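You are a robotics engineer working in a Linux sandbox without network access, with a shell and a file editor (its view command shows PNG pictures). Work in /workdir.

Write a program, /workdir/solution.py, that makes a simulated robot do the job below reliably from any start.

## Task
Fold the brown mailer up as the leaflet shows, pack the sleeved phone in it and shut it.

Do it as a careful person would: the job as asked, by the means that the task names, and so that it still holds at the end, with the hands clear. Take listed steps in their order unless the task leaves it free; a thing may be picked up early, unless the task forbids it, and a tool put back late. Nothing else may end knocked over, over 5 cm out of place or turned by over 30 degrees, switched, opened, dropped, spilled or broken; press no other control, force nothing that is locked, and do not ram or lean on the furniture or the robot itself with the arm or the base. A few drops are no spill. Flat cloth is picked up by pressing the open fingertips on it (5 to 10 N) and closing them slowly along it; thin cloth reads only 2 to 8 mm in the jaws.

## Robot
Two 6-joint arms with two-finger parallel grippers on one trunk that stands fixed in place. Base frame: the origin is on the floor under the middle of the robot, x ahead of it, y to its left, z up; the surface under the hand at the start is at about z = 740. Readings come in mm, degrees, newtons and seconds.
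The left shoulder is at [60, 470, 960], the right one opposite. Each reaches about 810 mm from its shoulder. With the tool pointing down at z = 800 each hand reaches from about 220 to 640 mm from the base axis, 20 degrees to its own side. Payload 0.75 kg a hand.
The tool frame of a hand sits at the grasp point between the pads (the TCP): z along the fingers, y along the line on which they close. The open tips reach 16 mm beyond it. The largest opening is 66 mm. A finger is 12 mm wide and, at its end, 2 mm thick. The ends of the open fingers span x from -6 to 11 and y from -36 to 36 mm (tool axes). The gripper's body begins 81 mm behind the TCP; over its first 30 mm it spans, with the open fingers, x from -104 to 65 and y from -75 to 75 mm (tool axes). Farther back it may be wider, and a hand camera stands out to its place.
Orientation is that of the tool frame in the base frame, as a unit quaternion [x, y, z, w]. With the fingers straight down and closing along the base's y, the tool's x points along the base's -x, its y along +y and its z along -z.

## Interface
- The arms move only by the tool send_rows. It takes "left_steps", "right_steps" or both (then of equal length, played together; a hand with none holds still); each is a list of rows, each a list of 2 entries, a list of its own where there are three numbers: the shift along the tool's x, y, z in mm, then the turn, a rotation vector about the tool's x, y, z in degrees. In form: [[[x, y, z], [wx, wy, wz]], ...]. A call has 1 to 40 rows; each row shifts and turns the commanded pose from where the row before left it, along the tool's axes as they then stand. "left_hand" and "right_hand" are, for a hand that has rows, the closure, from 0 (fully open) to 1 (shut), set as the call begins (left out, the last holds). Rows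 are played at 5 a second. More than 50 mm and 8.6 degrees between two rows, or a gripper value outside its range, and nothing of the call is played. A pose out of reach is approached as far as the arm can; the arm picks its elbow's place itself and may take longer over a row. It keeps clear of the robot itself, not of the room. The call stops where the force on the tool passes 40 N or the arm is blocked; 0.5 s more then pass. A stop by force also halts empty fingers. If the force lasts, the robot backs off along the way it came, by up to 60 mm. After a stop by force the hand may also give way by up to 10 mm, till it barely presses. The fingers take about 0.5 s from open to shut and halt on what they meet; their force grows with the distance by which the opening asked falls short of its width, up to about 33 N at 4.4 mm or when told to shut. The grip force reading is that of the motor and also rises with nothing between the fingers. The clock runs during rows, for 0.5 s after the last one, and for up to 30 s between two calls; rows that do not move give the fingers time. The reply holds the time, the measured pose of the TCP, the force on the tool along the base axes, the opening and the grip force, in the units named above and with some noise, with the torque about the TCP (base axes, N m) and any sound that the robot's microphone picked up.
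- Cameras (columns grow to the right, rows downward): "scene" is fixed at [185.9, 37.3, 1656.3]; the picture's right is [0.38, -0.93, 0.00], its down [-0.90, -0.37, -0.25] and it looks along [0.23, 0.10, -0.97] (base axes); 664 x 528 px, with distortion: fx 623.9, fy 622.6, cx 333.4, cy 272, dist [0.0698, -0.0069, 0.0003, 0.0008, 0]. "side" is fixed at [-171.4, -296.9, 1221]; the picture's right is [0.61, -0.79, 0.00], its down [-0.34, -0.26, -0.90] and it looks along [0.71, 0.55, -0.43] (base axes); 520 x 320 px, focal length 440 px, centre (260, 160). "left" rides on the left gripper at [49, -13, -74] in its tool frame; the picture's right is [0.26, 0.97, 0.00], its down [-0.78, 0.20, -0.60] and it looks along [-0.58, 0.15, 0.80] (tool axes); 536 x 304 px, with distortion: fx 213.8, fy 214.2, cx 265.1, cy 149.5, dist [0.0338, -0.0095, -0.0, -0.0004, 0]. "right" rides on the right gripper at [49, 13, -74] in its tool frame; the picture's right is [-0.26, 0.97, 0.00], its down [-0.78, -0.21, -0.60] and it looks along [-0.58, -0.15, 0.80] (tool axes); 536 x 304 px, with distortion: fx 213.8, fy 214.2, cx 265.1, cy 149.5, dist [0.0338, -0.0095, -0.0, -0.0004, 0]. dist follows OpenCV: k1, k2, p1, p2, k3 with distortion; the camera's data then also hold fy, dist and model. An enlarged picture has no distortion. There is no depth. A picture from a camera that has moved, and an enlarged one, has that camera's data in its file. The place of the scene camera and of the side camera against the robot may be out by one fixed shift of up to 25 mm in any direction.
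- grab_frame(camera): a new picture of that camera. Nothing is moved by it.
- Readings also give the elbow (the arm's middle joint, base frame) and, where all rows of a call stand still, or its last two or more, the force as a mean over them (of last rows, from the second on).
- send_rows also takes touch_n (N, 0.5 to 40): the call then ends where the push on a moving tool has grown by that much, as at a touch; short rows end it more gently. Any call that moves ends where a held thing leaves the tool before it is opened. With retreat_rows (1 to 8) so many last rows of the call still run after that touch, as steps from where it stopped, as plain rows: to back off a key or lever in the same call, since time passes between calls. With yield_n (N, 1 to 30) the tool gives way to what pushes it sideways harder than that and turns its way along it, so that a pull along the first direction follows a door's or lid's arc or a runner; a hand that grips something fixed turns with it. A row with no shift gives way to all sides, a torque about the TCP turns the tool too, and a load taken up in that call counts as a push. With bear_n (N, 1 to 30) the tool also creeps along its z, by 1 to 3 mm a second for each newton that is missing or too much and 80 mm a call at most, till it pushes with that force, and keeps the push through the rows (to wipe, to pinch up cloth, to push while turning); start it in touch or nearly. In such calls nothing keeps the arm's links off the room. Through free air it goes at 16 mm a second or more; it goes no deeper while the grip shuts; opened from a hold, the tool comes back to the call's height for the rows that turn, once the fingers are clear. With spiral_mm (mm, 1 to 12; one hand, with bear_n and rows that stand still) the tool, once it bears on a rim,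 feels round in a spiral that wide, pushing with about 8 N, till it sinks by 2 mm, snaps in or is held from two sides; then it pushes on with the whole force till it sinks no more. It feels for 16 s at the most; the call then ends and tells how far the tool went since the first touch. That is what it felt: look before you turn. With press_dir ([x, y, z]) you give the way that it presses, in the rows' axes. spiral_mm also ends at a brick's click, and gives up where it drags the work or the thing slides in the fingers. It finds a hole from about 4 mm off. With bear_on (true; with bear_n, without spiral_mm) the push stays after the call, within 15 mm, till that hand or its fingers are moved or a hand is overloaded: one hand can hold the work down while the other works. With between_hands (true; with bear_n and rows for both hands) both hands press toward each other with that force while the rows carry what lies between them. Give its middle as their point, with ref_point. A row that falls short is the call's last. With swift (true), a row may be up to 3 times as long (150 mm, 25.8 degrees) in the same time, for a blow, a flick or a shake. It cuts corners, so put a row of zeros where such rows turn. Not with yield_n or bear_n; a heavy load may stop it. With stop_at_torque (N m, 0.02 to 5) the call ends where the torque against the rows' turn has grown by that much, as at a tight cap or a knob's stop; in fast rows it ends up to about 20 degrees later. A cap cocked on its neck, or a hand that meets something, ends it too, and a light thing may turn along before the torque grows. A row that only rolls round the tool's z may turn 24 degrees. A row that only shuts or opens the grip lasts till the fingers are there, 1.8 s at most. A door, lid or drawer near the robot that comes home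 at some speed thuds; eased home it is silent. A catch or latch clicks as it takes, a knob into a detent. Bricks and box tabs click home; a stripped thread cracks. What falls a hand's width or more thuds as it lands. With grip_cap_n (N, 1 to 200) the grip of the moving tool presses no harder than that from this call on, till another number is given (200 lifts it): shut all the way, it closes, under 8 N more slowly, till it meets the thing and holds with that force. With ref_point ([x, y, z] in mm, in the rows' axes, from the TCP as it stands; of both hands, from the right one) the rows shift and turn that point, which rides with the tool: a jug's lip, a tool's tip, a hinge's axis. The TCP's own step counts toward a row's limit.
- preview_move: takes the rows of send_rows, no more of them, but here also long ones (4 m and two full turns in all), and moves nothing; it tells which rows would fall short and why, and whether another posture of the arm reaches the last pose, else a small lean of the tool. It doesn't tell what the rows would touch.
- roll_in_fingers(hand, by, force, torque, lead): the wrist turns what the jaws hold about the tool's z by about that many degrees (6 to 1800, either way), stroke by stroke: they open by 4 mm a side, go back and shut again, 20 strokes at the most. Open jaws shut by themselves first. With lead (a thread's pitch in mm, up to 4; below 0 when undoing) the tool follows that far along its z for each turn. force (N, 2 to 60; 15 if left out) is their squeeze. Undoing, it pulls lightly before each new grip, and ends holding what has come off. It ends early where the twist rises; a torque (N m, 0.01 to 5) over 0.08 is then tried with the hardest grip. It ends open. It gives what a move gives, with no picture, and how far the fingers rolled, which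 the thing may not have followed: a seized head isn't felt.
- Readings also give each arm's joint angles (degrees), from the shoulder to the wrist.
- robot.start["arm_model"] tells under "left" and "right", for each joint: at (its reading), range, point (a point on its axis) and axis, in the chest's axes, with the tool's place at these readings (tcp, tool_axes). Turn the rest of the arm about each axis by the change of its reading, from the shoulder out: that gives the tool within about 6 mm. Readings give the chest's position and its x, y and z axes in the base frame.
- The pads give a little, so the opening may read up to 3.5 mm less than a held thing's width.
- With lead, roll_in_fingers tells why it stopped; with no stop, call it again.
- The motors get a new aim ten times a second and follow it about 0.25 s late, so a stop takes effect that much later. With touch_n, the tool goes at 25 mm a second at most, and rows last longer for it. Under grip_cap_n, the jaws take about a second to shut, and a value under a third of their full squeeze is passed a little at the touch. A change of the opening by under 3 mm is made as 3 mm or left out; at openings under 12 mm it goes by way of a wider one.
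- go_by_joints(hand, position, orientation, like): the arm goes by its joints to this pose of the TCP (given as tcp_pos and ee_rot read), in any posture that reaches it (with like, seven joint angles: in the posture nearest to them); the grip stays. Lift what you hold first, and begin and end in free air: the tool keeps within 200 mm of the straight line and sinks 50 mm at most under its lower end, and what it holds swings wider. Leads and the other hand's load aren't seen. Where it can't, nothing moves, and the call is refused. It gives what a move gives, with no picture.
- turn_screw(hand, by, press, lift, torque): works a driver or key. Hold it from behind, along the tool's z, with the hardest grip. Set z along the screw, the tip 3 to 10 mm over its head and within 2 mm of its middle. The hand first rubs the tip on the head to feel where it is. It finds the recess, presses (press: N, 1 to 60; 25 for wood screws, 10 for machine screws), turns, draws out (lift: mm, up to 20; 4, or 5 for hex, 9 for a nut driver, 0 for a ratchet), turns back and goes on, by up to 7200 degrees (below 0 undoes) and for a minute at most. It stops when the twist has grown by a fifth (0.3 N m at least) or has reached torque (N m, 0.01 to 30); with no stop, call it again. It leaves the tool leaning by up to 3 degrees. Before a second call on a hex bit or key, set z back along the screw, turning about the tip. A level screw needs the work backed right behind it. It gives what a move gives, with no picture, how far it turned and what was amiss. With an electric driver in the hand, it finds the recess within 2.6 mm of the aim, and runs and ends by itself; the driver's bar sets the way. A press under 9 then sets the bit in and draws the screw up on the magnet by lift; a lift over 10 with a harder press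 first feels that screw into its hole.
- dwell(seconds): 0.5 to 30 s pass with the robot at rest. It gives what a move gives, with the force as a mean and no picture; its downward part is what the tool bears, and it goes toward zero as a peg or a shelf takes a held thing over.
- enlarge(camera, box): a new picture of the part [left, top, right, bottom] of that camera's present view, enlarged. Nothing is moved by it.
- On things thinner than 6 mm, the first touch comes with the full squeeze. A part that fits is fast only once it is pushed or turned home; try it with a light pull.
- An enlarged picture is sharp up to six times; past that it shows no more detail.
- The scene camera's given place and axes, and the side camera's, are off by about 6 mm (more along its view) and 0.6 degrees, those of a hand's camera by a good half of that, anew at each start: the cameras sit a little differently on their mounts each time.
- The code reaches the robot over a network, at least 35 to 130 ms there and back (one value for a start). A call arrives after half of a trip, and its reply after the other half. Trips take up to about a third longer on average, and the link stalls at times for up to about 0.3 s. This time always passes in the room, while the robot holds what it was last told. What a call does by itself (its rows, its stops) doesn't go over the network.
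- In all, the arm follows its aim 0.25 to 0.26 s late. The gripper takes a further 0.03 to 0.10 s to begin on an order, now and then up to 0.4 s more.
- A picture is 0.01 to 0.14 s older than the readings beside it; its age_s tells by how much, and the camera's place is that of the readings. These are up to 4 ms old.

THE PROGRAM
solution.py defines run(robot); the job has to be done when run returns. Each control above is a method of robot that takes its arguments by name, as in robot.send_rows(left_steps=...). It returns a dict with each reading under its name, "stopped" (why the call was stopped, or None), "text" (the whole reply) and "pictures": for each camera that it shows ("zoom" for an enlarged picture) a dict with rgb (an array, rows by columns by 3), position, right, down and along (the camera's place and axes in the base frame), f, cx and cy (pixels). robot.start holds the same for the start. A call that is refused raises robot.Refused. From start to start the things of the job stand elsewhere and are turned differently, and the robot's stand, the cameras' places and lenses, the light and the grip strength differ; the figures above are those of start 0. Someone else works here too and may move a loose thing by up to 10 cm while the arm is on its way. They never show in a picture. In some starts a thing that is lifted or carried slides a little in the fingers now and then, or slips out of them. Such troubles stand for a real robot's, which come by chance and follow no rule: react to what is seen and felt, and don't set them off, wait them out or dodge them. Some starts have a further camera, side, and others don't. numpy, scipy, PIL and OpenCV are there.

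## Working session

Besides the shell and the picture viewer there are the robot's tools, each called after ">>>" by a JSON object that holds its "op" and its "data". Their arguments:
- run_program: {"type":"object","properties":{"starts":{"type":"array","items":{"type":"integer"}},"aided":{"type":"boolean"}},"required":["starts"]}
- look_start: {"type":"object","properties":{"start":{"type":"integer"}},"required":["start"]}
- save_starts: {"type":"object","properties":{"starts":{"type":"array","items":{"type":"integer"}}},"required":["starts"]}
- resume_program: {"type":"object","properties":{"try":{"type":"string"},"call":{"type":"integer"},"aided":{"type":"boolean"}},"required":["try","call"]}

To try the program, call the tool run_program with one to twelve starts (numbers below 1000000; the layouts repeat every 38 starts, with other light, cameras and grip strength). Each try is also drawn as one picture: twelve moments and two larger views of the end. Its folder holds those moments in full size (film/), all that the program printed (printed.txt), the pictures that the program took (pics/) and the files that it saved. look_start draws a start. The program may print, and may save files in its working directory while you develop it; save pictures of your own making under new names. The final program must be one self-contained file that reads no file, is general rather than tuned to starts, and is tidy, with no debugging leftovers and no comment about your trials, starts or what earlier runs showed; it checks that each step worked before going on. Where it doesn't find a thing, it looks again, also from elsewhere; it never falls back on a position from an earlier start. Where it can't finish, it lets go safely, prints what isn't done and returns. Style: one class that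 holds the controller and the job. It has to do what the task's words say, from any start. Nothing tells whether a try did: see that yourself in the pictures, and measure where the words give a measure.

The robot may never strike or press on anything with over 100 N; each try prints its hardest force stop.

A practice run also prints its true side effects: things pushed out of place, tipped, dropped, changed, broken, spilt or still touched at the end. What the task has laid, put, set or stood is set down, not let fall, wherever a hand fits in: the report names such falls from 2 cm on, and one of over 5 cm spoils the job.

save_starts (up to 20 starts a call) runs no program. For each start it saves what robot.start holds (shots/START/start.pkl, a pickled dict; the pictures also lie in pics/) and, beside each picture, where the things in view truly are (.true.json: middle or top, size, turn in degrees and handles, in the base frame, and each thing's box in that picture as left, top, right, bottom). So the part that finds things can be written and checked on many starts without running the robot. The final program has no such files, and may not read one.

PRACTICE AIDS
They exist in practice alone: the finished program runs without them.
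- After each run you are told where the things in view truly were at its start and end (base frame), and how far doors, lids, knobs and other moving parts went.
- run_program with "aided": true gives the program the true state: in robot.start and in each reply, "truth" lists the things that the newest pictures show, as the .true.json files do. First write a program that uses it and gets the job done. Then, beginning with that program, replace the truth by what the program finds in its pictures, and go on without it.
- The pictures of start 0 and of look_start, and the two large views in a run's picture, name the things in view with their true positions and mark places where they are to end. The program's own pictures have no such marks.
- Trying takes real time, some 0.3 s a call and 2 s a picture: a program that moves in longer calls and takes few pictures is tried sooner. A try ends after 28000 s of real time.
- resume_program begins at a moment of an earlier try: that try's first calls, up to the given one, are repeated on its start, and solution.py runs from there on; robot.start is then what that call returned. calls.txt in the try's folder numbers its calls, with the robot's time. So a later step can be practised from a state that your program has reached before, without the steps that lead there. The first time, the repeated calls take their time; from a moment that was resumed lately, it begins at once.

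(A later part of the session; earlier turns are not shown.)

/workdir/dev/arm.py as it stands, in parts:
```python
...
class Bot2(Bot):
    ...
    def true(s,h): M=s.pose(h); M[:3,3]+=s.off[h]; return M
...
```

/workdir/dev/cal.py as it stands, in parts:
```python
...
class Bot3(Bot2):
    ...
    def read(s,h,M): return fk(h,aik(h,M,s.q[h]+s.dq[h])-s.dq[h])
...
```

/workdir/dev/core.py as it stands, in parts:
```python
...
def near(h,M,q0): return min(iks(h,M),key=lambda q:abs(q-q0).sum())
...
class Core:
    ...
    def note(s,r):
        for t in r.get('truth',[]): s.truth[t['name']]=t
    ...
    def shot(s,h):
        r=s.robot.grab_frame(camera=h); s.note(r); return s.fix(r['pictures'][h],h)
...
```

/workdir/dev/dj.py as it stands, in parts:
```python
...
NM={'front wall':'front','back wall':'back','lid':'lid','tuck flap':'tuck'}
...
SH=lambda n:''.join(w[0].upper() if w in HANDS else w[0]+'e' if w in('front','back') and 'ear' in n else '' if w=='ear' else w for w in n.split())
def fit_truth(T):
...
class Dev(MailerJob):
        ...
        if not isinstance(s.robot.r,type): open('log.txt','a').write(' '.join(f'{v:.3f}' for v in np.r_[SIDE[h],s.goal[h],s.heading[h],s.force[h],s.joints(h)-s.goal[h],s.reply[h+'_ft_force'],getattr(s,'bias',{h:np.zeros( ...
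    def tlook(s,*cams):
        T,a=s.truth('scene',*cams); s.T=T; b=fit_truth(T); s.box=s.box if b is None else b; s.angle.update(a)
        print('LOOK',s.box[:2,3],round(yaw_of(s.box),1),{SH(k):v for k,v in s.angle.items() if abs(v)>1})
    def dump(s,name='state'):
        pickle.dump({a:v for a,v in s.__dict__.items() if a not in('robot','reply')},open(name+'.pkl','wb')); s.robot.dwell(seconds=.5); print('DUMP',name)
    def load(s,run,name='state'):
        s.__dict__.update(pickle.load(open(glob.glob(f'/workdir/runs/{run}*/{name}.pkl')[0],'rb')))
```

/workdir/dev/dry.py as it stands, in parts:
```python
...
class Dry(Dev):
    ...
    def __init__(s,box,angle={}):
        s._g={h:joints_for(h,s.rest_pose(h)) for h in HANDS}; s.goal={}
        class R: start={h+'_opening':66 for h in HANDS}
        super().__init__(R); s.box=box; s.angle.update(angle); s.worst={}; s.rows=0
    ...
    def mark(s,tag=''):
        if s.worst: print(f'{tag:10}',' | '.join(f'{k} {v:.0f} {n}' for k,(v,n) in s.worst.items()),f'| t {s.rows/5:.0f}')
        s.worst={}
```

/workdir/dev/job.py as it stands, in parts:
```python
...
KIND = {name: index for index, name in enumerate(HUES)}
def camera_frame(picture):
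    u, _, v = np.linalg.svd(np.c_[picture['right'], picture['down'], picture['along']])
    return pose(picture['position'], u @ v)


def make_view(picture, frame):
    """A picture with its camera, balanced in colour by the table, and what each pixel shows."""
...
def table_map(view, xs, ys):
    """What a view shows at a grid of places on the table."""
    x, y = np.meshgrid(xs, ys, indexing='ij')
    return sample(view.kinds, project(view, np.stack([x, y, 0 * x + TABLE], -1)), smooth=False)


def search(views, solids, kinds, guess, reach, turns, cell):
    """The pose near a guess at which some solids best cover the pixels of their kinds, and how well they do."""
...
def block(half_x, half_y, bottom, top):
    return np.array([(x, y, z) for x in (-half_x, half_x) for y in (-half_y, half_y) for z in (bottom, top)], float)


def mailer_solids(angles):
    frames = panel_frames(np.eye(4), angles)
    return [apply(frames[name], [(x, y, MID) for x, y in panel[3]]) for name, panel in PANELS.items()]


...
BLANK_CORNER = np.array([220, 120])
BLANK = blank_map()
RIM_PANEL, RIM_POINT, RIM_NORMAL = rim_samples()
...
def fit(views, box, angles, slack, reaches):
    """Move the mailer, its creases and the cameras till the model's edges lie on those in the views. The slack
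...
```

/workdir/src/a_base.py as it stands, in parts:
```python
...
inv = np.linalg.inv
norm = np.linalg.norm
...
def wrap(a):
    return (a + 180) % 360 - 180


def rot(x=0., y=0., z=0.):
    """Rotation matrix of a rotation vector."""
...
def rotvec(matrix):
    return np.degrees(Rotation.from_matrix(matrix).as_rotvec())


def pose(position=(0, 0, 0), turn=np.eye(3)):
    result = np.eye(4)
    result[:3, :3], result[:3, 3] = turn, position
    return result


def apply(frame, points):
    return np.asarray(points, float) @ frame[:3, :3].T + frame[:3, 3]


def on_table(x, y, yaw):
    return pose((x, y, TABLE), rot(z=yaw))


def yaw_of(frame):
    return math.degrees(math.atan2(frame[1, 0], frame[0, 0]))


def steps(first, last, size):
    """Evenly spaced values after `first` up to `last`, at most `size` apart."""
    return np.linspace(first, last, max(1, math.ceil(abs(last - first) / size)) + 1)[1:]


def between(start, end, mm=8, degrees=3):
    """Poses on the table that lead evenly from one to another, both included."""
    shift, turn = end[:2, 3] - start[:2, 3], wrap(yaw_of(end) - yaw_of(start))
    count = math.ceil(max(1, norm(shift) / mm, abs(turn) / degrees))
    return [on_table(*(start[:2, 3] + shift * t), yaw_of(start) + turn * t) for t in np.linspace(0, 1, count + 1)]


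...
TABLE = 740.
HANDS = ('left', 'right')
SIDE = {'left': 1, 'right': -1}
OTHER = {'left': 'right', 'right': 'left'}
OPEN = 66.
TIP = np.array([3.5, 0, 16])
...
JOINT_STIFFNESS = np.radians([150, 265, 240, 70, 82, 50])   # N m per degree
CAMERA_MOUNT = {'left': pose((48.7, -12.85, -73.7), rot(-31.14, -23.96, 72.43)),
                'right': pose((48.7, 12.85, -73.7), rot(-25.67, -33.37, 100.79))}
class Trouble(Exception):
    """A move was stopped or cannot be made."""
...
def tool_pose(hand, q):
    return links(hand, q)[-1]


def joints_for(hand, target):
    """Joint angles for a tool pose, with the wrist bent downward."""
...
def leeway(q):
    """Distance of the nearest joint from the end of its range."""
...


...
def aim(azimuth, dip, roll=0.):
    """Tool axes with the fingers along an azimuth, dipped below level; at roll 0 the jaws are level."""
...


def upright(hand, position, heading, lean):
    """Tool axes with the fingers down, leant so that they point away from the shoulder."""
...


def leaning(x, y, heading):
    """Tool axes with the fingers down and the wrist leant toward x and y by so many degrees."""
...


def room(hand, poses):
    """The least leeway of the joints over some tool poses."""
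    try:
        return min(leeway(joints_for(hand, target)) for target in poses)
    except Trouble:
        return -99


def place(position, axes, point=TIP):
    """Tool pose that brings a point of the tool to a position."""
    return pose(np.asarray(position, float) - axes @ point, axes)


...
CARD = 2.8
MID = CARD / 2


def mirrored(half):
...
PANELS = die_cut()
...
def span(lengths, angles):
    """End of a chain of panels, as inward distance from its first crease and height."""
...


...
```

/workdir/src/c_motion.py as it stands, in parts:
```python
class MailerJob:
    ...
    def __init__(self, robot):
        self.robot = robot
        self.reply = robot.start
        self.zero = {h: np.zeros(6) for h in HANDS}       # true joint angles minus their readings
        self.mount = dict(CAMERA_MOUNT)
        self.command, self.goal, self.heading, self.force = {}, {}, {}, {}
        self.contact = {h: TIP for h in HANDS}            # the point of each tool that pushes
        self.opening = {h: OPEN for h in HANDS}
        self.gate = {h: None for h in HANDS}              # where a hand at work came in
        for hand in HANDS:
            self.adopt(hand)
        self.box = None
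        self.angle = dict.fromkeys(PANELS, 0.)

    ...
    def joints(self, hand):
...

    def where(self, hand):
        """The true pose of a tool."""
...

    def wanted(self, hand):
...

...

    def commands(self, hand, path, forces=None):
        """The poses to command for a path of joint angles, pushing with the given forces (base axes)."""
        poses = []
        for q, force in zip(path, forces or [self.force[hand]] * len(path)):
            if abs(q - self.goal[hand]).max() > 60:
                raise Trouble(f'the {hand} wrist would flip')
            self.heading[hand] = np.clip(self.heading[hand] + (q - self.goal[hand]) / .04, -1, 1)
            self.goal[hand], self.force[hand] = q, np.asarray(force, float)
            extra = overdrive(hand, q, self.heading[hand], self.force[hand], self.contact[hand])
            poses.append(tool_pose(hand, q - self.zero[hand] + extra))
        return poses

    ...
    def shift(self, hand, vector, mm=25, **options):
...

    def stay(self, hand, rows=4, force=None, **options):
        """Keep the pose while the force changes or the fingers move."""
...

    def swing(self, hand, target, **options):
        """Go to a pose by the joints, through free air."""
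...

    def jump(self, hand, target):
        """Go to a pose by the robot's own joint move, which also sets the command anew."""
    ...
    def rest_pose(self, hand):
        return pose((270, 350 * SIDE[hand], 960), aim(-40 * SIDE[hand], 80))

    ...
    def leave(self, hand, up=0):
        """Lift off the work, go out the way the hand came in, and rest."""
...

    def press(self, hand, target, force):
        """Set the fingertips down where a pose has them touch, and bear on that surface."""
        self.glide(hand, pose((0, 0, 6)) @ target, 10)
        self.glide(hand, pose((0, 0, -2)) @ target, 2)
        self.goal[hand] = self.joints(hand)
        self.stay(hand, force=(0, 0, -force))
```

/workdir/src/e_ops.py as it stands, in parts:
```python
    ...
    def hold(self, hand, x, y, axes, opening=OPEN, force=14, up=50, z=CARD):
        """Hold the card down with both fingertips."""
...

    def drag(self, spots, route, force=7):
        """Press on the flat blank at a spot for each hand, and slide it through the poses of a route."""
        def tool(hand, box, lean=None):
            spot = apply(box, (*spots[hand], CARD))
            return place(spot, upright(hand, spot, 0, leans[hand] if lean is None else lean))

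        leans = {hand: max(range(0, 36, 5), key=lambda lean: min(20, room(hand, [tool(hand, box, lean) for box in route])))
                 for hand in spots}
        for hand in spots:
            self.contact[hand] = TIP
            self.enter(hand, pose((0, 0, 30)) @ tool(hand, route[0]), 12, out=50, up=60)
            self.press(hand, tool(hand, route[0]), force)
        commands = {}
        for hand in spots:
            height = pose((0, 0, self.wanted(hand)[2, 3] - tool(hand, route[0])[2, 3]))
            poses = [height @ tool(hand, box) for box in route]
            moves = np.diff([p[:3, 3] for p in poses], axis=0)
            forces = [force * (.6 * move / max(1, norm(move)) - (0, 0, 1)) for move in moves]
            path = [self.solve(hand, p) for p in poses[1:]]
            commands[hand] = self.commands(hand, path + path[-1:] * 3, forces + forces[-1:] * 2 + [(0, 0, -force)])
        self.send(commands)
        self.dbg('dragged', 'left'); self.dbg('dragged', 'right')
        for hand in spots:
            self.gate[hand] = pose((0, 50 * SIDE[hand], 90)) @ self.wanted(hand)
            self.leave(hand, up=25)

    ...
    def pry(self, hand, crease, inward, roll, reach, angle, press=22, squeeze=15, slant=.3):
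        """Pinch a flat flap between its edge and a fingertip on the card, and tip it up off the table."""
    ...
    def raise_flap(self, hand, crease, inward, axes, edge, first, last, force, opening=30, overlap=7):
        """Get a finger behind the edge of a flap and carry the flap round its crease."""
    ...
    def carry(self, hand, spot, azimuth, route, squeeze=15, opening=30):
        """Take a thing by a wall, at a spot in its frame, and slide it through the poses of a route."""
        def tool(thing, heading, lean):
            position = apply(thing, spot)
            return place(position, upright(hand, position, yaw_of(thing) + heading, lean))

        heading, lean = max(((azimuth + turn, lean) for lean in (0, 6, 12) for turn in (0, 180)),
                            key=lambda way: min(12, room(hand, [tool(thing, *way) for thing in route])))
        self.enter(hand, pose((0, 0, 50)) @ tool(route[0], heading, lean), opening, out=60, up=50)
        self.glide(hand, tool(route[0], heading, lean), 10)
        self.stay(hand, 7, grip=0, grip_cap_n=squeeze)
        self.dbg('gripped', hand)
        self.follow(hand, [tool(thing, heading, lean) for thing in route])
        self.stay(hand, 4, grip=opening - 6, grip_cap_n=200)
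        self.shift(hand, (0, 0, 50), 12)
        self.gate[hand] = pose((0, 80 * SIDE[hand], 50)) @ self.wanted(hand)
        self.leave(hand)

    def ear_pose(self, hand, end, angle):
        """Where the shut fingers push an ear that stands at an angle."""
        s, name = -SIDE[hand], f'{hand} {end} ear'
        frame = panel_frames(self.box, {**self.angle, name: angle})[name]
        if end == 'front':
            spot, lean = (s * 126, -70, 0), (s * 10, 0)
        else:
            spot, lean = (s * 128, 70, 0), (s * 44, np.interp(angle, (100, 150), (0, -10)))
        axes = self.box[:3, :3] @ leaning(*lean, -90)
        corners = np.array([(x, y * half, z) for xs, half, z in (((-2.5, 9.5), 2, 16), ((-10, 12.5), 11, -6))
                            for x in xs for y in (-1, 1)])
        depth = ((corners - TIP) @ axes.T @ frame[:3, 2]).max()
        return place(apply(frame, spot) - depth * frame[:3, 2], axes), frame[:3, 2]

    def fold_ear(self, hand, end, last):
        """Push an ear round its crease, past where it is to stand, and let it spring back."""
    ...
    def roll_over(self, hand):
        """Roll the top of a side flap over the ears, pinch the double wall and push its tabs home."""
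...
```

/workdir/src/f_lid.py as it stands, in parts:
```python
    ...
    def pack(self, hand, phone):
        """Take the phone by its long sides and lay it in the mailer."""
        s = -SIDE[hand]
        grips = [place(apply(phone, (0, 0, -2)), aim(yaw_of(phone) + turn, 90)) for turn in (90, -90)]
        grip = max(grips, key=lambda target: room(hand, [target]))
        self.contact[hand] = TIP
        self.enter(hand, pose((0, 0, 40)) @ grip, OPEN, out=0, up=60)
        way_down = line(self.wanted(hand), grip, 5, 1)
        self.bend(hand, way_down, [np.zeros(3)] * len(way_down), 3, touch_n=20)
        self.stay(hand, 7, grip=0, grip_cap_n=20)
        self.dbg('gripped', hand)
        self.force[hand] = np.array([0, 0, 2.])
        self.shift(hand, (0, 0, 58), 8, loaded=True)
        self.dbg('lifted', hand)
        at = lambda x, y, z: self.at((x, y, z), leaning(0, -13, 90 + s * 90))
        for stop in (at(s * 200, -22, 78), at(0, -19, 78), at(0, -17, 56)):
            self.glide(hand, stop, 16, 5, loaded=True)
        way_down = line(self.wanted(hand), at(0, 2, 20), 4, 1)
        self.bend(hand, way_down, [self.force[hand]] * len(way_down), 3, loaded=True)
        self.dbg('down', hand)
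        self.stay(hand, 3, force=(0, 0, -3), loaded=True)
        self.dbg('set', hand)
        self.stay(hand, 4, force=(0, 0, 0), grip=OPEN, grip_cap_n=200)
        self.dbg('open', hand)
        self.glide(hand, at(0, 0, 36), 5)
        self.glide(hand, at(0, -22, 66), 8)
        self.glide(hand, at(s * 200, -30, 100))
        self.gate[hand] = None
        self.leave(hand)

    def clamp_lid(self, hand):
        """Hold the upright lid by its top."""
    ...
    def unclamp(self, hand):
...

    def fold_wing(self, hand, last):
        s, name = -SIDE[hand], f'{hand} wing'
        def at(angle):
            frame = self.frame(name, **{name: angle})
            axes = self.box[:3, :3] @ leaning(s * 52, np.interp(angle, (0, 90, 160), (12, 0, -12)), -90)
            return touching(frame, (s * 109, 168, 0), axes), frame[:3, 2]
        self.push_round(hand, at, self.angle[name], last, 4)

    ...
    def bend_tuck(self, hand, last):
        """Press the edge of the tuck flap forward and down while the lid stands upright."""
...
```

```bash
cd /workdir; cat > src/d_look.py <<'E'

    # ------------------------------------------------------------ looking

    def camera(self, name, picture):
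        """The true frame of the camera that took a picture."""
        if name == 'scene':
            return camera_frame(picture) if self.scene_frame is None else self.scene_frame
        return self.where(name) @ self.mount[name]

    def view(self, name):
        self.reply = self.robot.grab_frame(camera=name)
        picture = self.reply['pictures'][name]
        return make_view(picture, self.camera(name, picture))

    def close_view(self, hand, point, half_width):
        """An enlarged view of the surroundings of a point."""
        picture = self.robot.start['pictures'][hand]
        frame = self.camera(hand, picture)
        x, y, depth = apply(inv(frame), point)
        size = np.array(picture['rgb'].shape[1::-1])
        half = np.minimum(picture['f'] * half_width / depth * np.array([1, .8]), size / 2)
        middle = np.clip(np.array([picture['cx'], picture['cy']]) + picture['f'] * np.array([x, y]) / depth, half, size - half)
        self.reply = self.robot.enlarge(camera=hand, box=np.r_[middle - half, middle + half].astype(int).tolist())
        return make_view(self.reply['pictures']['zoom'], frame)

    def find_blank(self):
        """Find the flat blank anywhere on the table: from above, else with the hands' cameras."""
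        for name in ('scene',) + HANDS:
            view = self.view(name)
            box, quality = search([view], mailer_solids({}), ('card',), on_table(380, 60, 0), 360, np.arange(0, 360, 4), 6)
            if quality > .35:
                self.box, *_, share = fit([view], box, self.angle, {'box': (20, 5), 'camera': (.1, .01)}, (8, 4, 2, 2))
                if share > .35:
                    return view
        raise Trouble('the blank was not found')

    def survey(self):
        """Photograph the flat blank from many postures, and learn from that where the arms and cameras truly are."""
        for _ in range(3):
            self.find_blank()
            before, shots = self.box, []
            centre = apply(before, BLANK_MIDDLE)
            for hand in HANDS:
                s = SIDE[hand]
                anchor = np.array([np.clip(centre[0], 330, 390), s * np.clip(s * centre[1], 30, 230), TABLE])
                for azimuth, dip, roll in SURVEY:
                    spot = anchor - aim(-s * azimuth, dip)[:, 2] * (140 + .4 * norm(anchor - centre))
                    target = facing(spot, centre, s * roll)
                    if self.room(hand, [target]) > 3:
                        self.swing(hand, target)
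                        self.stay(hand, 1)
                        shots += self.locate_camera(hand)
                self.leave(hand)
            scene = self.find_blank()
            if norm(self.box[:3, 3] - before[:3, 3]) < 3 and min(sum(shot[0] == h for shot in shots) for h in HANDS) >= 3:
                self.surveys.append((before, shots))
                self.adjust(scene)
                return
        raise Trouble('the cameras could not be matched to the blank')

    def locate_camera(self, hand):
        """The joint readings of a hand and the frame of its camera over the blank, if it sees enough."""
        view = self.view(hand)
        box, _ = search([view], mailer_solids({}), ('card',), self.box, 90, np.arange(-12, 13, 2), 4)
        _, _, (frame,), share = fit([view], box, self.angle, {'box': (.01, .01), 'camera': (20, 6)}, (16, 8, 4, 2, 2, 2))
        self.note('shot', hand, share)
        return [(hand, self.joints(hand) - self.zero[hand], inv(box) @ frame)] if share > .4 else []

    def adjust(self, scene):
        """Solve for the zeros of the joints, the mounts of the cameras and the places of the surveyed blanks."""
        def unpack(x):
            zeros = dict(zip(HANDS, (x[:6], x[12:18])))
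            mounts = {hand: CAMERA_MOUNT[hand] @ pose(m[:3], rot(*m[3:])) for hand, m in zip(HANDS, (x[6:12], x[18:24]))}
            return zeros, mounts, [box @ pose((a, b, 0), rot(z=c)) for (box, _), (a, b, c) in zip(self.surveys, x[24:].reshape(-1, 3))]

        def misses(x):
            zeros, mounts, boxes = unpack(x)
            rows = [.4 * x / sigma]
            for box, (_, shots) in zip(boxes, self.surveys):
                for hand, q, frame in shots:
                    seen, expected = box @ frame, tool_pose(hand, q + zeros[hand]) @ mounts[hand]
                    rows += [apply(seen - expected, (0, 0, 110)), 2 * rotvec(seen[:3, :3] @ expected[:3, :3].T)]
            return np.concatenate(rows)

        sigma = np.array(([.5, .7, .7, 2, 2, 2] + [2.5] * 3 + [.3] * 3) * 2 + [30, 30, 5] * len(self.surveys))
        result = least_squares(misses, np.zeros(len(sigma)), loss='soft_l1', f_scale=1.5, x_scale=sigma)
        self.note('adjust', result.fun[len(sigma):].std(), result.x)
        zeros, self.mount, boxes = unpack(result.x)
        for hand in HANDS:
            self.goal[hand] = self.goal[hand] + zeros[hand] - self.zero[hand]
        self.zero = zeros
        scene.frame = camera_frame(self.robot.start['pictures']['scene'])
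        seen, *_ = fit([scene], search([scene], mailer_solids({}), ('card',), boxes[-1], 90, np.arange(-4, 5), 3)[0],
                       self.angle, {'box': (20, 5), 'camera': (.1, .01)}, (6, 3, 2))
        scene.frame = boxes[-1] @ inv(seen) @ scene.frame
        self.box, _, (self.scene_frame,), _ = fit([scene], boxes[-1], self.angle, {'box': (.01, .01), 'camera': (15, .6)}, (3, 2, 2))

    def find_leaflet(self):
        """Learn how far the table is free ahead."""
        xs = np.arange(420, 760, 4)
        kinds = table_map(self.view('scene'), xs, np.arange(-260, 460, 4))
        paper = cv2.morphologyEx(np.uint8(kinds == KIND['paper']), cv2.MORPH_OPEN, np.ones((3, 3), np.uint8))
        count, labels, stats, _ = cv2.connectedComponentsWithStats(cv2.dilate(paper, np.ones((5, 5), np.uint8)))
        large = [i for i in range(1, count) if stats[i, cv2.CC_STAT_AREA] > 600]
        self.far = min([xs[(paper & (labels == i)).any(1)].min() for i in large] + [xs[-1]])

    def find_thing(self, name, solids, kinds, guess):
        """Find a thing on the table, with the right hand's camera from several places if need be."""
        views = [self.view('scene')]
        for y in (None, -260, -80):
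            if y is not None:
                self.swing('right', pose((330, y, 1000), aim(0, 90)))
                views = [self.view('right')]
                self.leave('right')
            found, quality = search(views, solids, kinds, guess, 360, np.arange(0, 180, 6), 6)
            self.note(name, found[:2, 3], yaw_of(found), quality)
            if quality > .3:
                return search(views, solids, kinds, found, 14, np.arange(-6, 7, 1.5), 2)[0]
        raise Trouble(f'the {name} was not found')

    def find_tray(self):
        self.tray = self.find_thing('tray', [block(65, 95, 0, 11)], ('tray', 'sleeve', 'phone', 'label'), on_table(380, -150, 0))

    def find_phone(self):
        self.phone = self.find_thing('phone', [block(28, 63, 4, 28)], ('sleeve', 'phone', 'label'), on_table(380, -150, 0))

    def look(self, *creases):
        """Find the mailer's place and the angles of its creases anew; the named ones may have turned far."""
        self.tlook(creases)
E
cat > src/g_job.py <<'E'

    # ------------------------------------------------------------ the job

    def attempt(self, what, done, step, look, tries=3):
        """Repeat a step, and look at its result, till it has worked."""
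        for number in range(tries):
            if done():
                return
            self.note('STEP', what, number)
            try:
                step(number)
            except (Trouble, self.robot.Refused) as trouble:
                print(f'{what}: {trouble}')
                self.withdraw()
            look()
        if not done():
            raise Trouble(f'could not {what}')

    def fold(self, what, creases, least, step, tries=3):
        """Bend some creases till their angles add up to enough."""
        self.attempt(what, lambda: sum(self.angle[name] for name in creases) >= least, step, lambda: self.look(*creases), tries)

    def move_tray(self, goal, what):
        def step(_):
            self.find_phone()
            spots = [((x * 63, y * 93, 5.5), 90 * abs(x)) for x, y in ((1, 0), (-1, 0), (0, 1), (0, -1))]
            rim = apply(self.frame('base'), RIM_POINT) if self.angle['back'] < 20 else self.box[None, :3, 3]
            def merit(spot):
                place = apply(self.tray, spot[0])
                phone = (abs(apply(inv(self.phone), place)[:2]) - (28, 63)).max()
                return min(phone, 30) + min(norm(rim - place, axis=1).min(), 50) + 20 * abs(spot[0][0] / 63) - .05 * place[1]
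            self.carry('right', *max(spots, key=merit), between(self.tray, goal), 30, 24)
        self.attempt(what, lambda: near(self.tray, goal, 14, 14), step, self.find_tray)

    def park_tray(self):
        """Slide the tray aside, out of the way of the flaps."""
        self.find_tray()
        self.tray_place = self.tray
        width = apply(self.tray, block(65, 95, 0, 0))[:, 1].max() - self.tray[1, 3]
        self.move_tray(on_table(np.clip(self.tray[0, 3], 360, 400), min(self.tray[1, 3], -222 - width), yaw_of(self.tray)), 'slide the tray aside')

    def lay_blank(self):
        """Slide the flat blank to the middle, with its lid to the left."""
        goal = on_table(np.clip(self.far - 205, 315, 365), 18, 0)
        self.attempt('lay the blank ready', lambda: near(self.box, goal, 12, 4), lambda _: self.slide_blank(goal), self.find_blank, 8)

    def station(self, x, y, mm=14, degrees=5):
        """Bring the mailer, by its front wall, to a place where its lid points away from the robot."""
        goal = on_table(min(x, self.far - self.depth()), y, -90)

        def step(_):
            hand = 'right' if wrap(yaw_of(self.box) + 90) > 30 or y < self.box[1, 3] - 20 else 'left'
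            spot = apply(inv(self.box) @ self.frame('front'), (-SIDE[hand] * 30, -78, MID))
            self.carry(hand, spot, 0, self.route(goal))
        self.attempt('move the mailer', lambda: near(self.box, goal, mm, degrees), step, self.look, 4)

    def depth(self):
        return 220 if self.angle['back'] < 60 else 130

    def raise_walls(self):
        def pry_front(number):
            self.pry('right', (-25, -54), 90, 90, 45, 36 + 4 * number)

        def pry_tuck(number):
            self.pry('left', (0, 203.5), -90, -90, 39, 37 + 4 * number)

        def front(number):
            self.hold('left', 0, 0, aim(-90, 45))
            self.raise_flap('right', (-25, -54), 90, aim(90, 48, 90), lambda a: span((45,), (a,)), self.angle['front'], 145, 6.2)
            self.leave('left', 20)

        def lid_edge(a):
            return span((45, 104.5, 39), (a, self.angle['lid'], self.angle['tuck'])) if False else span((188,), (a,))

        def back_half(number):
            self.hold('right', 0, 8, aim(90, 55))
            self.raise_flap('left', (0, 54), -90, aim(-90, 48, -90), lid_edge, 2, 92, 1.6, overlap=20)
            self.leave('right', 20)

        def back(number):
            self.station(340, 20)
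            self.hold('right', 108, -3, aim(180, 43), 18)
            self.raise_flap('left', (20, 54), -90, aim(0, 55), lid_edge, self.angle['back'] + 3, 152, 1.5, opening=40, overlap=20)
            self.leave('right', 10)

        self.fold('lift the front wall', ['front'], 8, pry_front)
        self.fold('lift the tuck flap', ['tuck'], 8, pry_tuck)
        self.fold('raise the front wall', ['front'], 75, front)
        self.fold('lift the back wall', ['back'], 30, back_half)
        self.fold('raise the back wall', ['back'], 66, back)

    def fold_ears(self):
        for hand in HANDS[::-1]:
            s, other = -SIDE[hand], OTHER[hand]
            names = {end: f'{hand} {end} ear' for end in ('back', 'front')}

            def step(number):
                self.station(350, 10, 25, 8)
                self.hold(other, -s * 112, 0, aim(90 - s * 90, 45), 40)
                for end, name in names.items():
                    if self.angle[name] < 72:
                        self.fold_ear(hand, end, 150)
                self.leave(other, 10)
            self.attempt(f'fold the {hand} ears', lambda: min(self.angle[name] for name in names.values()) >= 72, step,
                         lambda: self.look(*names.values()))

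    def fold_sides(self):
        for hand in HANDS[::-1]:
            s, other = -SIDE[hand], OTHER[hand]
            names = [f'{hand} {part}' for part in ('outer', 'top', 'inner')]

            def lift(number):
                self.station(350, 20 + s * 20)
                self.pry(hand, (s * 145.1, -2), 90 + s * 90, -s * 90, 42.2, 39 + 4 * number)

            def roll(number):
                self.hold(other, -s * 32, -8, leaning(-s * 22, 2, -90), 0)
                total = sum(self.angle[name] for name in names)
                if total < 90:
                    self.raise_flap(hand, (s * 93.2, -8), 90 + s * 90, leaning(s * 42, 0, -90 + s * 10), side_span, total, 200, 3.5, overlap=11)
                    self.angle.update(zip(names, (52, 38, 26)))
                self.roll_over(hand)
                self.leave(other, 10)

            self.fold(f'lift the {hand} side flap', names, 8, lift)
            self.fold(f'roll the {hand} side wall over', names, 255, roll)

    def pack_phone(self):
        def step(number):
            self.station(365, -5)
            self.pack('right', self.phone @ pose((0, 0, 16)))

        def look():
            self.look()
            self.find_phone()

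        self.find_phone()
        self.attempt('pack the phone', lambda: (abs(apply(inv(self.box), self.phone[:3, 3])[:2]) < (30, 28)).all(), step, look, 4)

    def shut_lid(self):
        for hand in HANDS:
            def step(number):
                self.station(365, 0, 25, 8)
                self.clamp_lid(OTHER[hand])
                self.fold_wing(hand, 158)
                self.unclamp(OTHER[hand])
            self.fold(f'bend the {hand} wing', [f'{hand} wing'], 78, step)
        self.fold('bend the tuck flap', ['tuck'], 42, lambda number: self.bend_tuck('right', 100))

        def shut(number):
            self.station(375, 0, 18, 8)
            self.shut('right')
        self.fold('shut the lid', ['lid'], 86, shut)

    def return_tray(self):
        """Slide the mailer out of the tray's place, and the tray back."""
        clear = apply(self.tray_place, block(65, 95, 0, 0))[:, 1].max() + 140
        goal = on_table(self.box[0, 3], clear + 15, yaw_of(self.box))
        self.attempt('slide the mailer aside', lambda: self.box[1, 3] > clear,
                     lambda _: self.drag({'left': (0, 0, 47)}, between(self.box, goal), 10), self.look)
        self.find_tray()
        turn = (yaw_of(self.tray_place) - yaw_of(self.tray) + 90) % 180 - 90
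        self.move_tray(on_table(*self.tray_place[:2, 3], yaw_of(self.tray) + turn), 'slide the tray back')

    def prepare(self):
        for hand in sorted(HANDS, key=lambda hand: -SIDE[hand] * self.where(hand)[1, 3]):
            self.jump(hand, self.rest_pose(hand))
        self.survey()
        self.find_leaflet()
        self.park_tray()
        self.find_blank()
        self.lay_blank()
        self.survey()

    def run(self):
        try:
            for stage in (self.prepare, self.raise_walls, self.fold_ears, self.fold_sides, self.pack_phone, self.shut_lid, self.return_tray):
                stage()
                self.dump(stage.__name__)
        except (Trouble, self.robot.Refused) as trouble:
            self.withdraw()
            print(f'The job is not done: {trouble}')
E
python3 - <<'E'
import re
p='/workdir/src/a_base.py'; s=open(p).read()
a=s.index('def room(hand, poses):'); b=s.index('def place(')
s=s[:a]+'''def facing(position, target, roll):
    """Tool pose that has a target in the free half of its camera's picture."""
    x, y, z = np.asarray(target) - position
    return place(position, aim(math.degrees(math.atan2(y, x)), math.degrees(math.atan2(-z, math.hypot(x, y))), roll) @ rot(y=18))


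'''+s[b:]
s=s.replace('''def steps(first''','''def near(frame, other, mm, degrees):
    return norm(frame[:2, 3] - other[:2, 3]) <= mm and abs(wrap(yaw_of(frame) - yaw_of(other))) <= degrees


def steps(first''')
s=s.replace('''CAMERA_MOUNT =''','''# Outer corners of the gripper's rail and cameras, in the tool frame.
GRIPPER = np.array([(x, side * y, z) for x, y, z in ((-35, 75, -81), (25, 75, -81), (-104, 23, -89), (65, 25, -74),
                                                      (22, 45, -64), (30, 30, -200)) for side in (-1, 1)])
SLAB = (170, 835)                                           # front and top of the robot's stand
SURVEY = ((40, 80, 0), (50, 80, -70), (10, 65, 0), (60, 55, -50), (105, 55, -30), (90, 55, 40), (60, 60, 100))
CAMERA_MOUNT =''')
s=s.replace('''MID = CARD / 2
''','''MID = CARD / 2
BLANK_MIDDLE = np.array([0, 43, 0])
''')
open(p,'w').write(s)

p='/workdir/src/c_motion.py'; s=open(p).read()
s=s.replace('''        self.box = None
''','''        self.scene_frame, self.surveys = None, []
        self.far = 520.                                   # where the leaflet stands
        self.box = self.tray = self.tray_place = self.phone = None
''')
s=s.replace('''    def commands(self''','''    def room(self, hand, poses):
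        """How far some tool poses keep from the ends of the joints' ranges, the stand and the leaflet."""
        least = np.inf
        for target in poses:
            x, _, z = apply(target, GRIPPER).T
            clear = min(np.maximum(x - SLAB[0], z - SLAB[1]).min(), (self.far + .5 * (z - TABLE) - x).min())
            try:
                least = min(least, leeway(joints_for(hand, target)), clear / 2)
            except Trouble:
                return -99
        return least

    def commands(self''')
s=s.replace("""        return pose((270, 350 * SIDE[hand], 960), aim(-40 * SIDE[hand], 80))""","""        return facing(np.array([240., 300 * SIDE[hand], 950]), (365, 0, 780), 0)""")
s=s.replace('''    def press(self''','''    def withdraw(self):
        """Let go, draw both hands back along their fingers and rest them."""
        for hand in sorted(HANDS, key=lambda hand: -self.where(hand)[2, 3]):
            self.gate[hand] = None
            if norm(self.where(hand)[:3, 3] - self.rest_pose(hand)[:3, 3]) < 25:
                continue
            try:
                self.goal[hand] = self.joints(hand)
                self.stay(hand, force=(0, 0, 0), grip=min(OPEN, self.reply[hand + '_opening'] + 12), grip_cap_n=200)
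                self.shift(hand, -50 * self.wanted(hand)[:3, 2], 10)
                self.shift(hand, (0, 90 * SIDE[hand], 70))
            except (Trouble, self.robot.Refused) as trouble:
                print(f'drawing the {hand} hand back: {trouble}')
            self.jump(hand, self.rest_pose(hand))
            self.contact[hand] = TIP

    def press(self''')
open(p,'w').write(s)

p='/workdir/src/e_ops.py'; s=open(p).read()
a=s.index('    def drag('); b=s.index('        for hand in spots:\n            self.contact[hand] = TIP')
s=s[:a]+'''    def route(self, goal):
        """Poses that turn the mailer about its middle on its way to a goal, and keep it off the leaflet."""
        def overreach(box):
            x, _, z = apply(box, outline).T
            return (x - .5 * (z - TABLE) - self.far + 12).max()

        outline, middle = np.vstack(mailer_solids(self.angle)), pose(BLANK_MIDDLE)
        allowed = max(0, overreach(self.box), overreach(goal))
        poses = [p @ inv(middle) for p in between(self.box @ middle, goal @ middle)]
        return [pose((-max(0, overreach(p) - allowed), 0, 0)) @ p for p in poses]

    def finger_track(self, hand, spot, route):
        """Tool poses that keep the fingertips on a spot of the mailer along a route, and the room they leave."""
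        def track(lean, boxes):
            places = [(apply(box, spot), wrap(yaw_of(box) - yaw_of(route[len(route) // 2]))) for box in boxes]
            return [place(position, upright(hand, position, heading, lean)) for position, heading in places]

        probes = [route[i] for i in np.linspace(0, len(route) - 1, 4).astype(int)]
        room, lean = max(((min(12, self.room(hand, track(lean, probes))), lean) for lean in (8, 16, 26, 36)), key=lambda way: way[0])
        return (lambda: track(lean, route)), room

    def slide_blank(self, goal):
        """Drag the flat blank with both hands toward a goal, as far as one hold allows."""
        inside = cv2.erode(np.uint8(BLANK > 0), np.ones((57, 57), np.uint8), borderValue=0)
        spots = [(x, y, CARD) for x in range(-168, 169, 28) for y in range(-84, 226, 28) if inside[2 * (y + BLANK_CORNER[1]), 2 * (x + BLANK_CORNER[0])]]
        whole, turn = self.route(goal), abs(wrap(yaw_of(goal) - yaw_of(self.box)))
        for part in np.array([1, .7, .4, .2]) * min(1, 75 / max(1, turn)):
            route = whole[:max(2, round(part * len(whole)))]
            middle = route[len(route) // 2]
            free = {hand: [spot for spot in spots if self.finger_track(hand, spot, route)[1] > 5] for hand in HANDS}
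            pairs = [(apply(middle, left) - apply(middle, right), left, right) for left in free['left'] for right in free['right']]
            pairs = [(min(gap[1], 280) - .5 * abs(gap[0]), left, right) for gap, left, right in pairs if gap[1] > 185]
            if pairs:
                return self.drag(dict(zip(HANDS, max(pairs)[1:])), route)
        spots = [spot for spot in spots if self.finger_track('left', spot, whole)[1] > 5]
        if not spots:
            raise Trouble('the blank is out of reach')
        shifted = pose(apply(goal, BLANK_MIDDLE) - apply(self.box, BLANK_MIDDLE)) @ self.box
        self.drag({'left': min(spots, key=lambda spot: norm(spot - BLANK_MIDDLE))}, self.route(shifted))

    def drag(self, spots, route, force=7):
        """Press on the mailer at a spot for each hand, and slide it through the poses of a route."""
        tracks = {hand: self.finger_track(hand, spot, route)[0]() for hand, spot in spots.items()}
'''+s[b:]
s=s.replace("pose((0, 0, 30)) @ tool(hand, route[0]), 12, out=50, up=60)","pose((0, 0, 30)) @ tracks[hand][0], 12, out=50, up=60)").replace("self.press(hand, tool(hand, route[0]), force)","self.press(hand, tracks[hand][0], force)")
s=s.replace("self.wanted(hand)[2, 3] - tool(hand, route[0])[2, 3]))","self.wanted(hand)[2, 3] - tracks[hand][0][2, 3]))").replace("poses = [height @ tool(hand, box) for box in route]","poses = [height @ target for target in tracks[hand]]")
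s=s.replace("min(12, room(hand,","min(12, self.room(hand,")
open(p,'w').write(s)
p='/workdir/src/f_lid.py'; s=open(p).read(); s=s.replace("lambda target: room(hand","lambda target: self.room(hand"); open(p,'w').write(s)

p='/workdir/dev/dj.py'; s=open(p).read()
a=s.index('    def tlook('); b=s.index('    def dump(')
s=s[:a]+'''    def note(s,*a): print(*[round(float(v),2) if isinstance(v,(float,np.floating)) else v for v in a])
    def view(s,n):
        v=super().view(n); s.seen(); return v
    def seen(s):
        if not hasattr(s,'T'): s.T={}
        for t in s.reply.get('truth',[]): s.T[t['name']]=t
    def tlook(s,creases=()):
        s.T={}; P={}
        v=s.view('scene'); P['scene']=(s.reply['pictures']['scene'],v.frame)
        for h in HANDS:
            v=s.close_view(h,apply(s.box,(0,40,50)),230); s.seen(); P[h]=(s.reply['pictures']['zoom'],v.frame)
        a={NM[k[13:]]:t['now'] for k,t in s.T.items() if k[13:] in NM}; b=fit_truth(s.T); old=(s.box,dict(s.angle))
        if b is not None: s.box=s.gauge@b
        s.angle.update(a); s.nlook=getattr(s,'nlook',0)+1
        pickle.dump(dict(pics=P,old=old,creases=creases,box=s.box,angle=dict(s.angle),fresh=list(a),T=s.T),open(f'look{s.nlook:02}.pk','wb'))
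        print('LOOK',s.box[:2,3],round(yaw_of(s.box),1),{SH(k):v for k,v in s.angle.items() if abs(v-old[1][k])>1})
    def adjust(s,scene):
        super().adjust(scene); b=fit_truth(getattr(s,'T',{}))
        if b is not None: s.gauge=s.box@inv(b); print('GAUGE',s.box[:2,3]-b[:2,3],round(yaw_of(s.gauge),2))
'''+s[b:]
open(p,'w').write(s)
E
cat > dev/t3.py <<'E'
from dry import *
import json,time
def layout(i):
    s=pickle.load(open(f'/workdir/shots/{i}/start.pkl','rb')); T={}
    for f in glob.glob(f'/workdir/shots/{i}/pics/*.true.json'):
        for t in json.load(open(f))['things']: T[t['name']]=t
    B=fit_truth(T); p=s['pictures']['scene']; v=make_view(p,camera_frame(p))
    b,q=search([v],mailer_solids({}),('card',),on_table(380,100,0),300,np.arange(0,360,4),6); flat=dict.fromkeys(PANELS,0.)
    b2,*_=fit([v],b,flat,dict(box=(20,5),camera=(.1,.01)),(8,4,2,2)); v.frame=B@inv(b2)@v.frame; ph=T['sleeved phone']
    return B,on_table(*ph['centre'][:2],ph['yaw']),v
if __name__=='__main__':
  for i in map(int,sys.argv[1:]) if (sys:=__import__('sys')).argv[1:] else range(38):
    B,tr,v=layout(i); j=Dry(B); j.every=3; j.view=lambda n:v; j.dbg=lambda *a:0; j.note=lambda *a:0; j.find_leaflet(); o=f'{i} far {j.far} '
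    j.find_blank=lambda:v; n={h:0 for h in HANDS}
    def loc(h): n[h]+=1; return [(h,0,0)]
    j.locate_camera=loc; j.adjust=lambda s:0; j.survey(); j.mark(o+str(list(n.values())))
    j.tray=j.phone=tr; j.find_tray=j.find_phone=lambda:0; carry=j.carry
    def c2(h,spot,az,route,*a): carry(h,spot,az,route,*a); j.tray=route[-1]
    j.carry=c2; j.park_tray(); j.mark('  tray'); drag=j.drag; L=[]
    def d2(spots,route,*a): drag(spots,route,*a); j.box=route[-1]; L.append((len(spots),round(yaw_of(j.box)),round(min(apply(r,np.vstack(mailer_solids({})))[:,0].min() for r in route))))
    j.drag=d2; j.lay_blank(); j.mark(f'  {L}')
E
sed -i 's/        class R: start=/        class R: Refused=KeyError; start=/' dev/dry.py; cd dev; time python3 t3.py 0 5 6 10 19 23 33 34 2>&1 | cut -c1-200
```

```text
0 far 576 [7, 7] fing 30 l: | body 30 l: | tab 152 l: | slab 71 l: | -x -530 r: | lee 12 l:j5 | hands 99 l: | t 32
  tray     fing 30 r: | body 30 r: | tab 95 r: | slab 129 r: | -x -544 r: | lee 24 r:j3 | hands 99 r: | t 50
  [(2, 0, 175)] fing 30 l: | body 30 l: | tab 54 r: | slab 99 l: | -x -592 l: | lee 8 r:j5 | hands 18 l: | t 83
5 far 544 [7, 7] fing 30 l: | body 30 l: | tab 170 l: | slab 72 l: | -x -479 r: | lee 5 l:j5 | hands 99 l: | t 29
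  tray     fing 30 r: | body 30 r: | tab 95 r: | slab 129 r: | -x -504 r: | lee 24 r:j5 | hands 99 r: | t 47
  [(2, -9, 123), (2, 0, 136)] fing 30 l: | body 30 l: | tab 71 r: | slab 19 r: | -x -569 r: | lee 9 l:j5 | hands 73 l: | t 105
6 far 632 [7, 6] fing 30 l: | body 30 l: | tab 152 l: | slab 54 l: | -x -523 r: | lee 14 l:j5 | hands 99 l: | t 27
  tray     fing 30 r: | body 30 r: | tab 95 r: | slab 129 r: | -x -497 r: | lee 24 r:j3 | hands 99 r: | t 45
  [(2, -39, 197), (2, 0, 173)] fing 30 l: | body 30 l: | tab 52 r: | slab 63 l: | -x -585 l: | lee 12 r:j2 | hands 2 l: | t 109
10 far 568 [6, 7] fing 30 l: | body 30 l: | tab 156 r: | slab 73 r: | -x -503 r: | lee 13 r:j4 | hands 99 l: | t 28
  tray     fing 30 r: | body 30 r: | tab 95 r: | slab 129 r: | -x -559 r: | lee 24 r:j3 | hands 99 r: | t 45
  [(2, 77, 153), (2, 3, 154)] fing 30 l: | body 30 l: | tab 52 r: | slab 16 l: | -x -528 l: | lee 5 l:j5 | hands 16 l: | t 114
19 far 556 [6, 7] fing 30 l: | body 30 l: | tab 166 l: | slab 81 r: | -x -482 r: | lee 9 r:j4 | hands 99 l: | t 27
  tray     fing 30 r: | body 30 r: | tab 95 r: | slab 129 r: | -x -497 r: | lee 24 r:j5 | hands 99 r: | t 44
  [(2, 0, 137)] fing 30 l: | body 30 l: | tab 53 r: | slab 77 r: | -x -593 l: | lee 12 r:j2 | hands 99 l: | t 79
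23 far 696 [7, 6] fing 30 l: | body 30 l: | tab 164 l: | slab 56 l: | -x -525 r: | lee 7 l:j5 | hands 99 l: | t 27
  tray     fing 30 r: | body 30 r: | tab 95 r: | slab 102 r: | -x -448 r: | lee 18 r:j5 | hands 99 r: | t 47
  [(2, 29, 281), (2, 9, 205), (2, 0, 175)] fing 30 l: | body 30 l: | tab 34 r: | slab 17 r: | -x -484 r: | lee 5 l:j5 | hands 71 l: | t 128
33 far 512 [6, 7] fing 30 l: | body 30 l: | tab 158 r: | slab 70 r: | -x -475 r: | lee 6 r:j4 | hands 99 l: | t 28
  tray     fing 30 r: | body 30 r: | tab 95 r: | slab 51 r: | -x -416 r: | lee 6 r:j6 | hands 99 r: | t 44
  [(2, -35, 111), (2, 0, 108)] fing 30 l: | body 30 l: | tab 81 l: | slab 18 r: | -x -537 r: | lee 8 l:j5 | hands 87 l: | t 107
34 far 604 [7, 7] fing 30 l: | body 30 l: | tab 141 r: | slab 63 l: | -x -489 r: | lee 3 r:j5 | hands 99 l: | t 33
  tray     fing 30 r: | body 30 r: | tab 95 r: | slab 129 r: | -x -490 r: | lee 22 r:j5 | hands 99 r: | t 46
  [(2, 0, 162)] fing 30 l: | body 30 l: | tab 82 l: | slab 44 l: | -x -516 l: | lee 12 l:j5 | hands 99 l: | t 77
real	0m24.523s
user	0m24.151s
sys	0m0.337s
```

```bash
cd /workdir; sed -i 's/if gap\[1\] > 185\]/if gap[1] > 215]/' src/e_ops.py; cd dev; python3 t3.py 2>&1 | awk '/far/{printf "%s %s %s%s", $1,$3,$4,$5} /tray/{printf " tray lee %s", $(NF-8)} /\[\(/{sub(/fing.*tab/,"tab"); print}' | cut -c1-190
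cat > ../solution.py <<'E'
import sys; sys.path.insert(0,'/workdir/dev')
from dj import *
def run(robot):
    j=Dev(robot); j.quiet=True; j.run()
E
```

```text
0 576 [7,7] tray lee 24  [(2, 0, 175)] tab 54 r: | slab 99 l: | -x -592 l: | lee 8 r:j5 | hands 18 l: | t 83
1 592 [7,7] tray lee 13  [(2, 6, 181), (2, 2, 177), (2, 0, 175)] tab 34 r: | slab 68 r: | -x -498 r: | lee 5 l:j5 | hands 68 l: | t 144
2 604 [7,7] tray lee 16  [(2, 0, 171)] tab 82 l: | slab 97 l: | -x -542 l: | lee 12 l:j5 | hands 99 l: | t 76
3 676 [7,6] tray lee 18  [(2, -7, 253), (2, -2, 200), (2, 0, 175)] tab 35 r: | slab 99 l: | -x -526 l: | lee 8 r:j5 | hands 74 l: | t 126
4 580 [6,7] tray lee 19  [(2, 0, 175)] tab 73 r: | slab 92 r: | -x -521 r: | lee 9 l:j5 | hands 59 l: | t 74
5 544 [7,7] tray lee 24  [(2, -9, 123), (2, 0, 136)] tab 71 r: | slab 19 r: | -x -569 r: | lee 9 l:j5 | hands 73 l: | t 105
6 632 [7,6] tray lee 24  [(2, -39, 197), (2, 0, 173)] tab 52 r: | slab 63 l: | -x -585 l: | lee 12 r:j2 | hands 2 l: | t 109
7 664 [7,7] tray lee 19  [(2, -6, 175), (2, 0, 175)] tab 54 r: | slab 88 l: | -x -693 l: | lee 7 l:j2 | hands 99 l: | t 112
8 596 [7,7] tray lee 17  [(2, 0, 169)] tab 33 r: | slab 130 l: | -x -642 l: | lee 5 l:j5 | hands 78 l: | t 86
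9 704 [7,7] tray lee 23  [(2, -9, 273), (2, -3, 206), (2, 0, 175)] tab 35 r: | slab 105 r: | -x -566 l: | lee 7 r:j2 | hands 82 l: | t 136
10 568 [6,7] tray lee 24  [(2, 77, 153), (2, 3, 154)] tab 81 l: | slab 16 l: | -x -544 l: | lee 5 l:j5 | hands 6 l: | t 115
11 576 [7,7] tray lee 22  [(2, 98, 153), (2, 24, 154), (2, 0, 174)] tab 71 r: | slab 12 l: | -x -538 r: | lee 5 l:j5 | hands 54 l: | t 143
12 608 [7,7] tray lee 20  [(2, -42, 168), (2, 0, 159)] tab 81 l: | slab 12 r: | -x -525 l: | lee 10 l:j5 | hands 8 l: | t 113
13 588 [7,7] tray lee 24  [(2, 1, 187), (2, 0, 175)] tab 55 r: | slab 93 r: | -x -533 r: | lee 7 r:j2 | hands 51 l: | t 106
14 572 [6,7] tray lee 22  [(2, 0, 175)] tab 73 r: | slab 63 r: | -x -470 r: | lee 5 l:j5 | hands 4 l: | t 78
15 548 [7,6] tray lee 22  [(2, 108, 135), (2, 33, 135), (2, 0, 150)] tab 71 r: | slab 14 r: | -x -545 l: | lee 5 l:j5 | hands 1 l: | t 138
16 724 [7,7] tray lee 24  [(2, 0, 175)] tab 72 r: | slab 67 r: | -x -567 r: | lee 6 r:j2 | hands 99 l: | t 80
17 616 [7,7] tray lee 18  [(2, 0, 175)] tab 82 l: | slab 130 l: | -x -549 l: | lee 13 r:j2 | hands 99 l: | t 71
18 580 [7,6] tray lee 23  [(2, 83, 192), (2, 9, 182), (2, 0, 175)] tab 71 r: | slab 25 r: | -x -548 l: | lee 7 l:j5 | hands 84 l: | t 136
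19 556 [6,7] tray lee 24  [(2, 0, 137)] tab 53 r: | slab 77 r: | -x -593 l: | lee 12 r:j2 | hands 99 l: | t 79
20 628 [7,7] tray lee 24  [(2, -53, 209), (2, 0, 169)] tab 71 r: | slab 76 l: | -x -633 l: | lee 6 r:j2 | hands 71 l: | t 116
21 600 [7,7] tray lee 20  [(2, -35, 185), (2, 0, 171)] tab 70 l: | slab 99 l: | -x -634 l: | lee 8 l:j5 | hands 99 l: | t 111
22 584 [6,7] tray lee 9  [(2, 0, 175)] tab 83 l: | slab 71 r: | -x -463 r: | lee 7 l:j5 | hands 85 l: | t 72
23 696 [7,6] tray lee 18  [(2, 29, 281), (2, 9, 205), (2, 0, 175)] tab 34 r: | slab 17 r: | -x -484 r: | lee 5 l:j5 | hands 71 l: | t 128
24 632 [7,7] tray lee 20  [(2, 0, 175)] tab 81 l: | slab 44 l: | -x -618 l: | lee 12 l:j5 | hands 71 l: | t 84
25 628 [7,7] tray lee 16  [(2, -18, 169), (2, 0, 169)] tab 70 l: | slab 106 l: | -x -616 l: | lee 6 l:j5 | hands 99 l: | t 107
26 628 [7,7] tray lee 21  [(2, 0, 175)] tab 73 r: | slab 78 l: | -x -490 l: | lee 6 l:j5 | hands 79 l: | t 72
27 588 [7,6] tray lee 16  [(2, -32, 157), (2, 0, 156)] tab 71 r: | slab 53 r: | -x -576 r: | lee 12 l:j5 | hands 99 l: | t 104
28 556 [7,7] tray lee 21  [(2, -24, 147), (2, 0, 147)] tab 52 r: | slab 74 r: | -x -586 l: | lee 8 r:j2 | hands 73 l: | t 111
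29 608 [7,7] tray lee 24  [(2, 0, 175)] tab 83 l: | slab 95 l: | -x -522 r: | lee 15 l:j5 | hands 99 l: | t 78
30 652 [7,7] tray lee 24  [(2, 0, 175)] tab 54 r: | slab 128 l: | -x -694 l: | lee 12 r:j2 | hands 99 l: | t 84
31 608 [7,6] tray lee 24  [(2, 0, 157)] tab 82 l: | slab 114 l: | -x -518 l: | lee 11 l:j5 | hands 62 l: | t 66
32 544 [7,6] tray lee 24  [(2, 0, 149)] tab 82 l: | slab 98 l: | -x -544 l: | lee 13 l:j5 | hands 99 l: | t 67
33 512 [6,7] tray lee 6  [(2, -35, 111), (2, 0, 108)] tab 81 l: | slab 18 r: | -x -537 r: | lee 8 l:j5 | hands 87 l: | t 107
34 604 [7,7] tray lee 22  [(2, 0, 162)] tab 82 l: | slab 44 l: | -x -516 l: | lee 12 l:j5 | hands 99 l: | t 77
35 624 [7,7] tray lee 4  [(2, 0, 170)] tab 54 r: | slab 123 l: | -x -644 l: | lee 10 r:j2 | hands 99 l: | t 83
36 596 [7,7] tray lee 24  [(2, 31, 123), (2, 0, 139)] tab 54 r: | slab 65 r: | -x -559 l: | lee 5 l:j5 | hands 3 l: | t 116
37 596 [7,7] tray lee 22  [(2, -9, 167), (2, 0, 169)] tab 53 r: | slab 95 l: | -x -632 l: | lee 12 r:j2 | hands 57 l: | t 110
```

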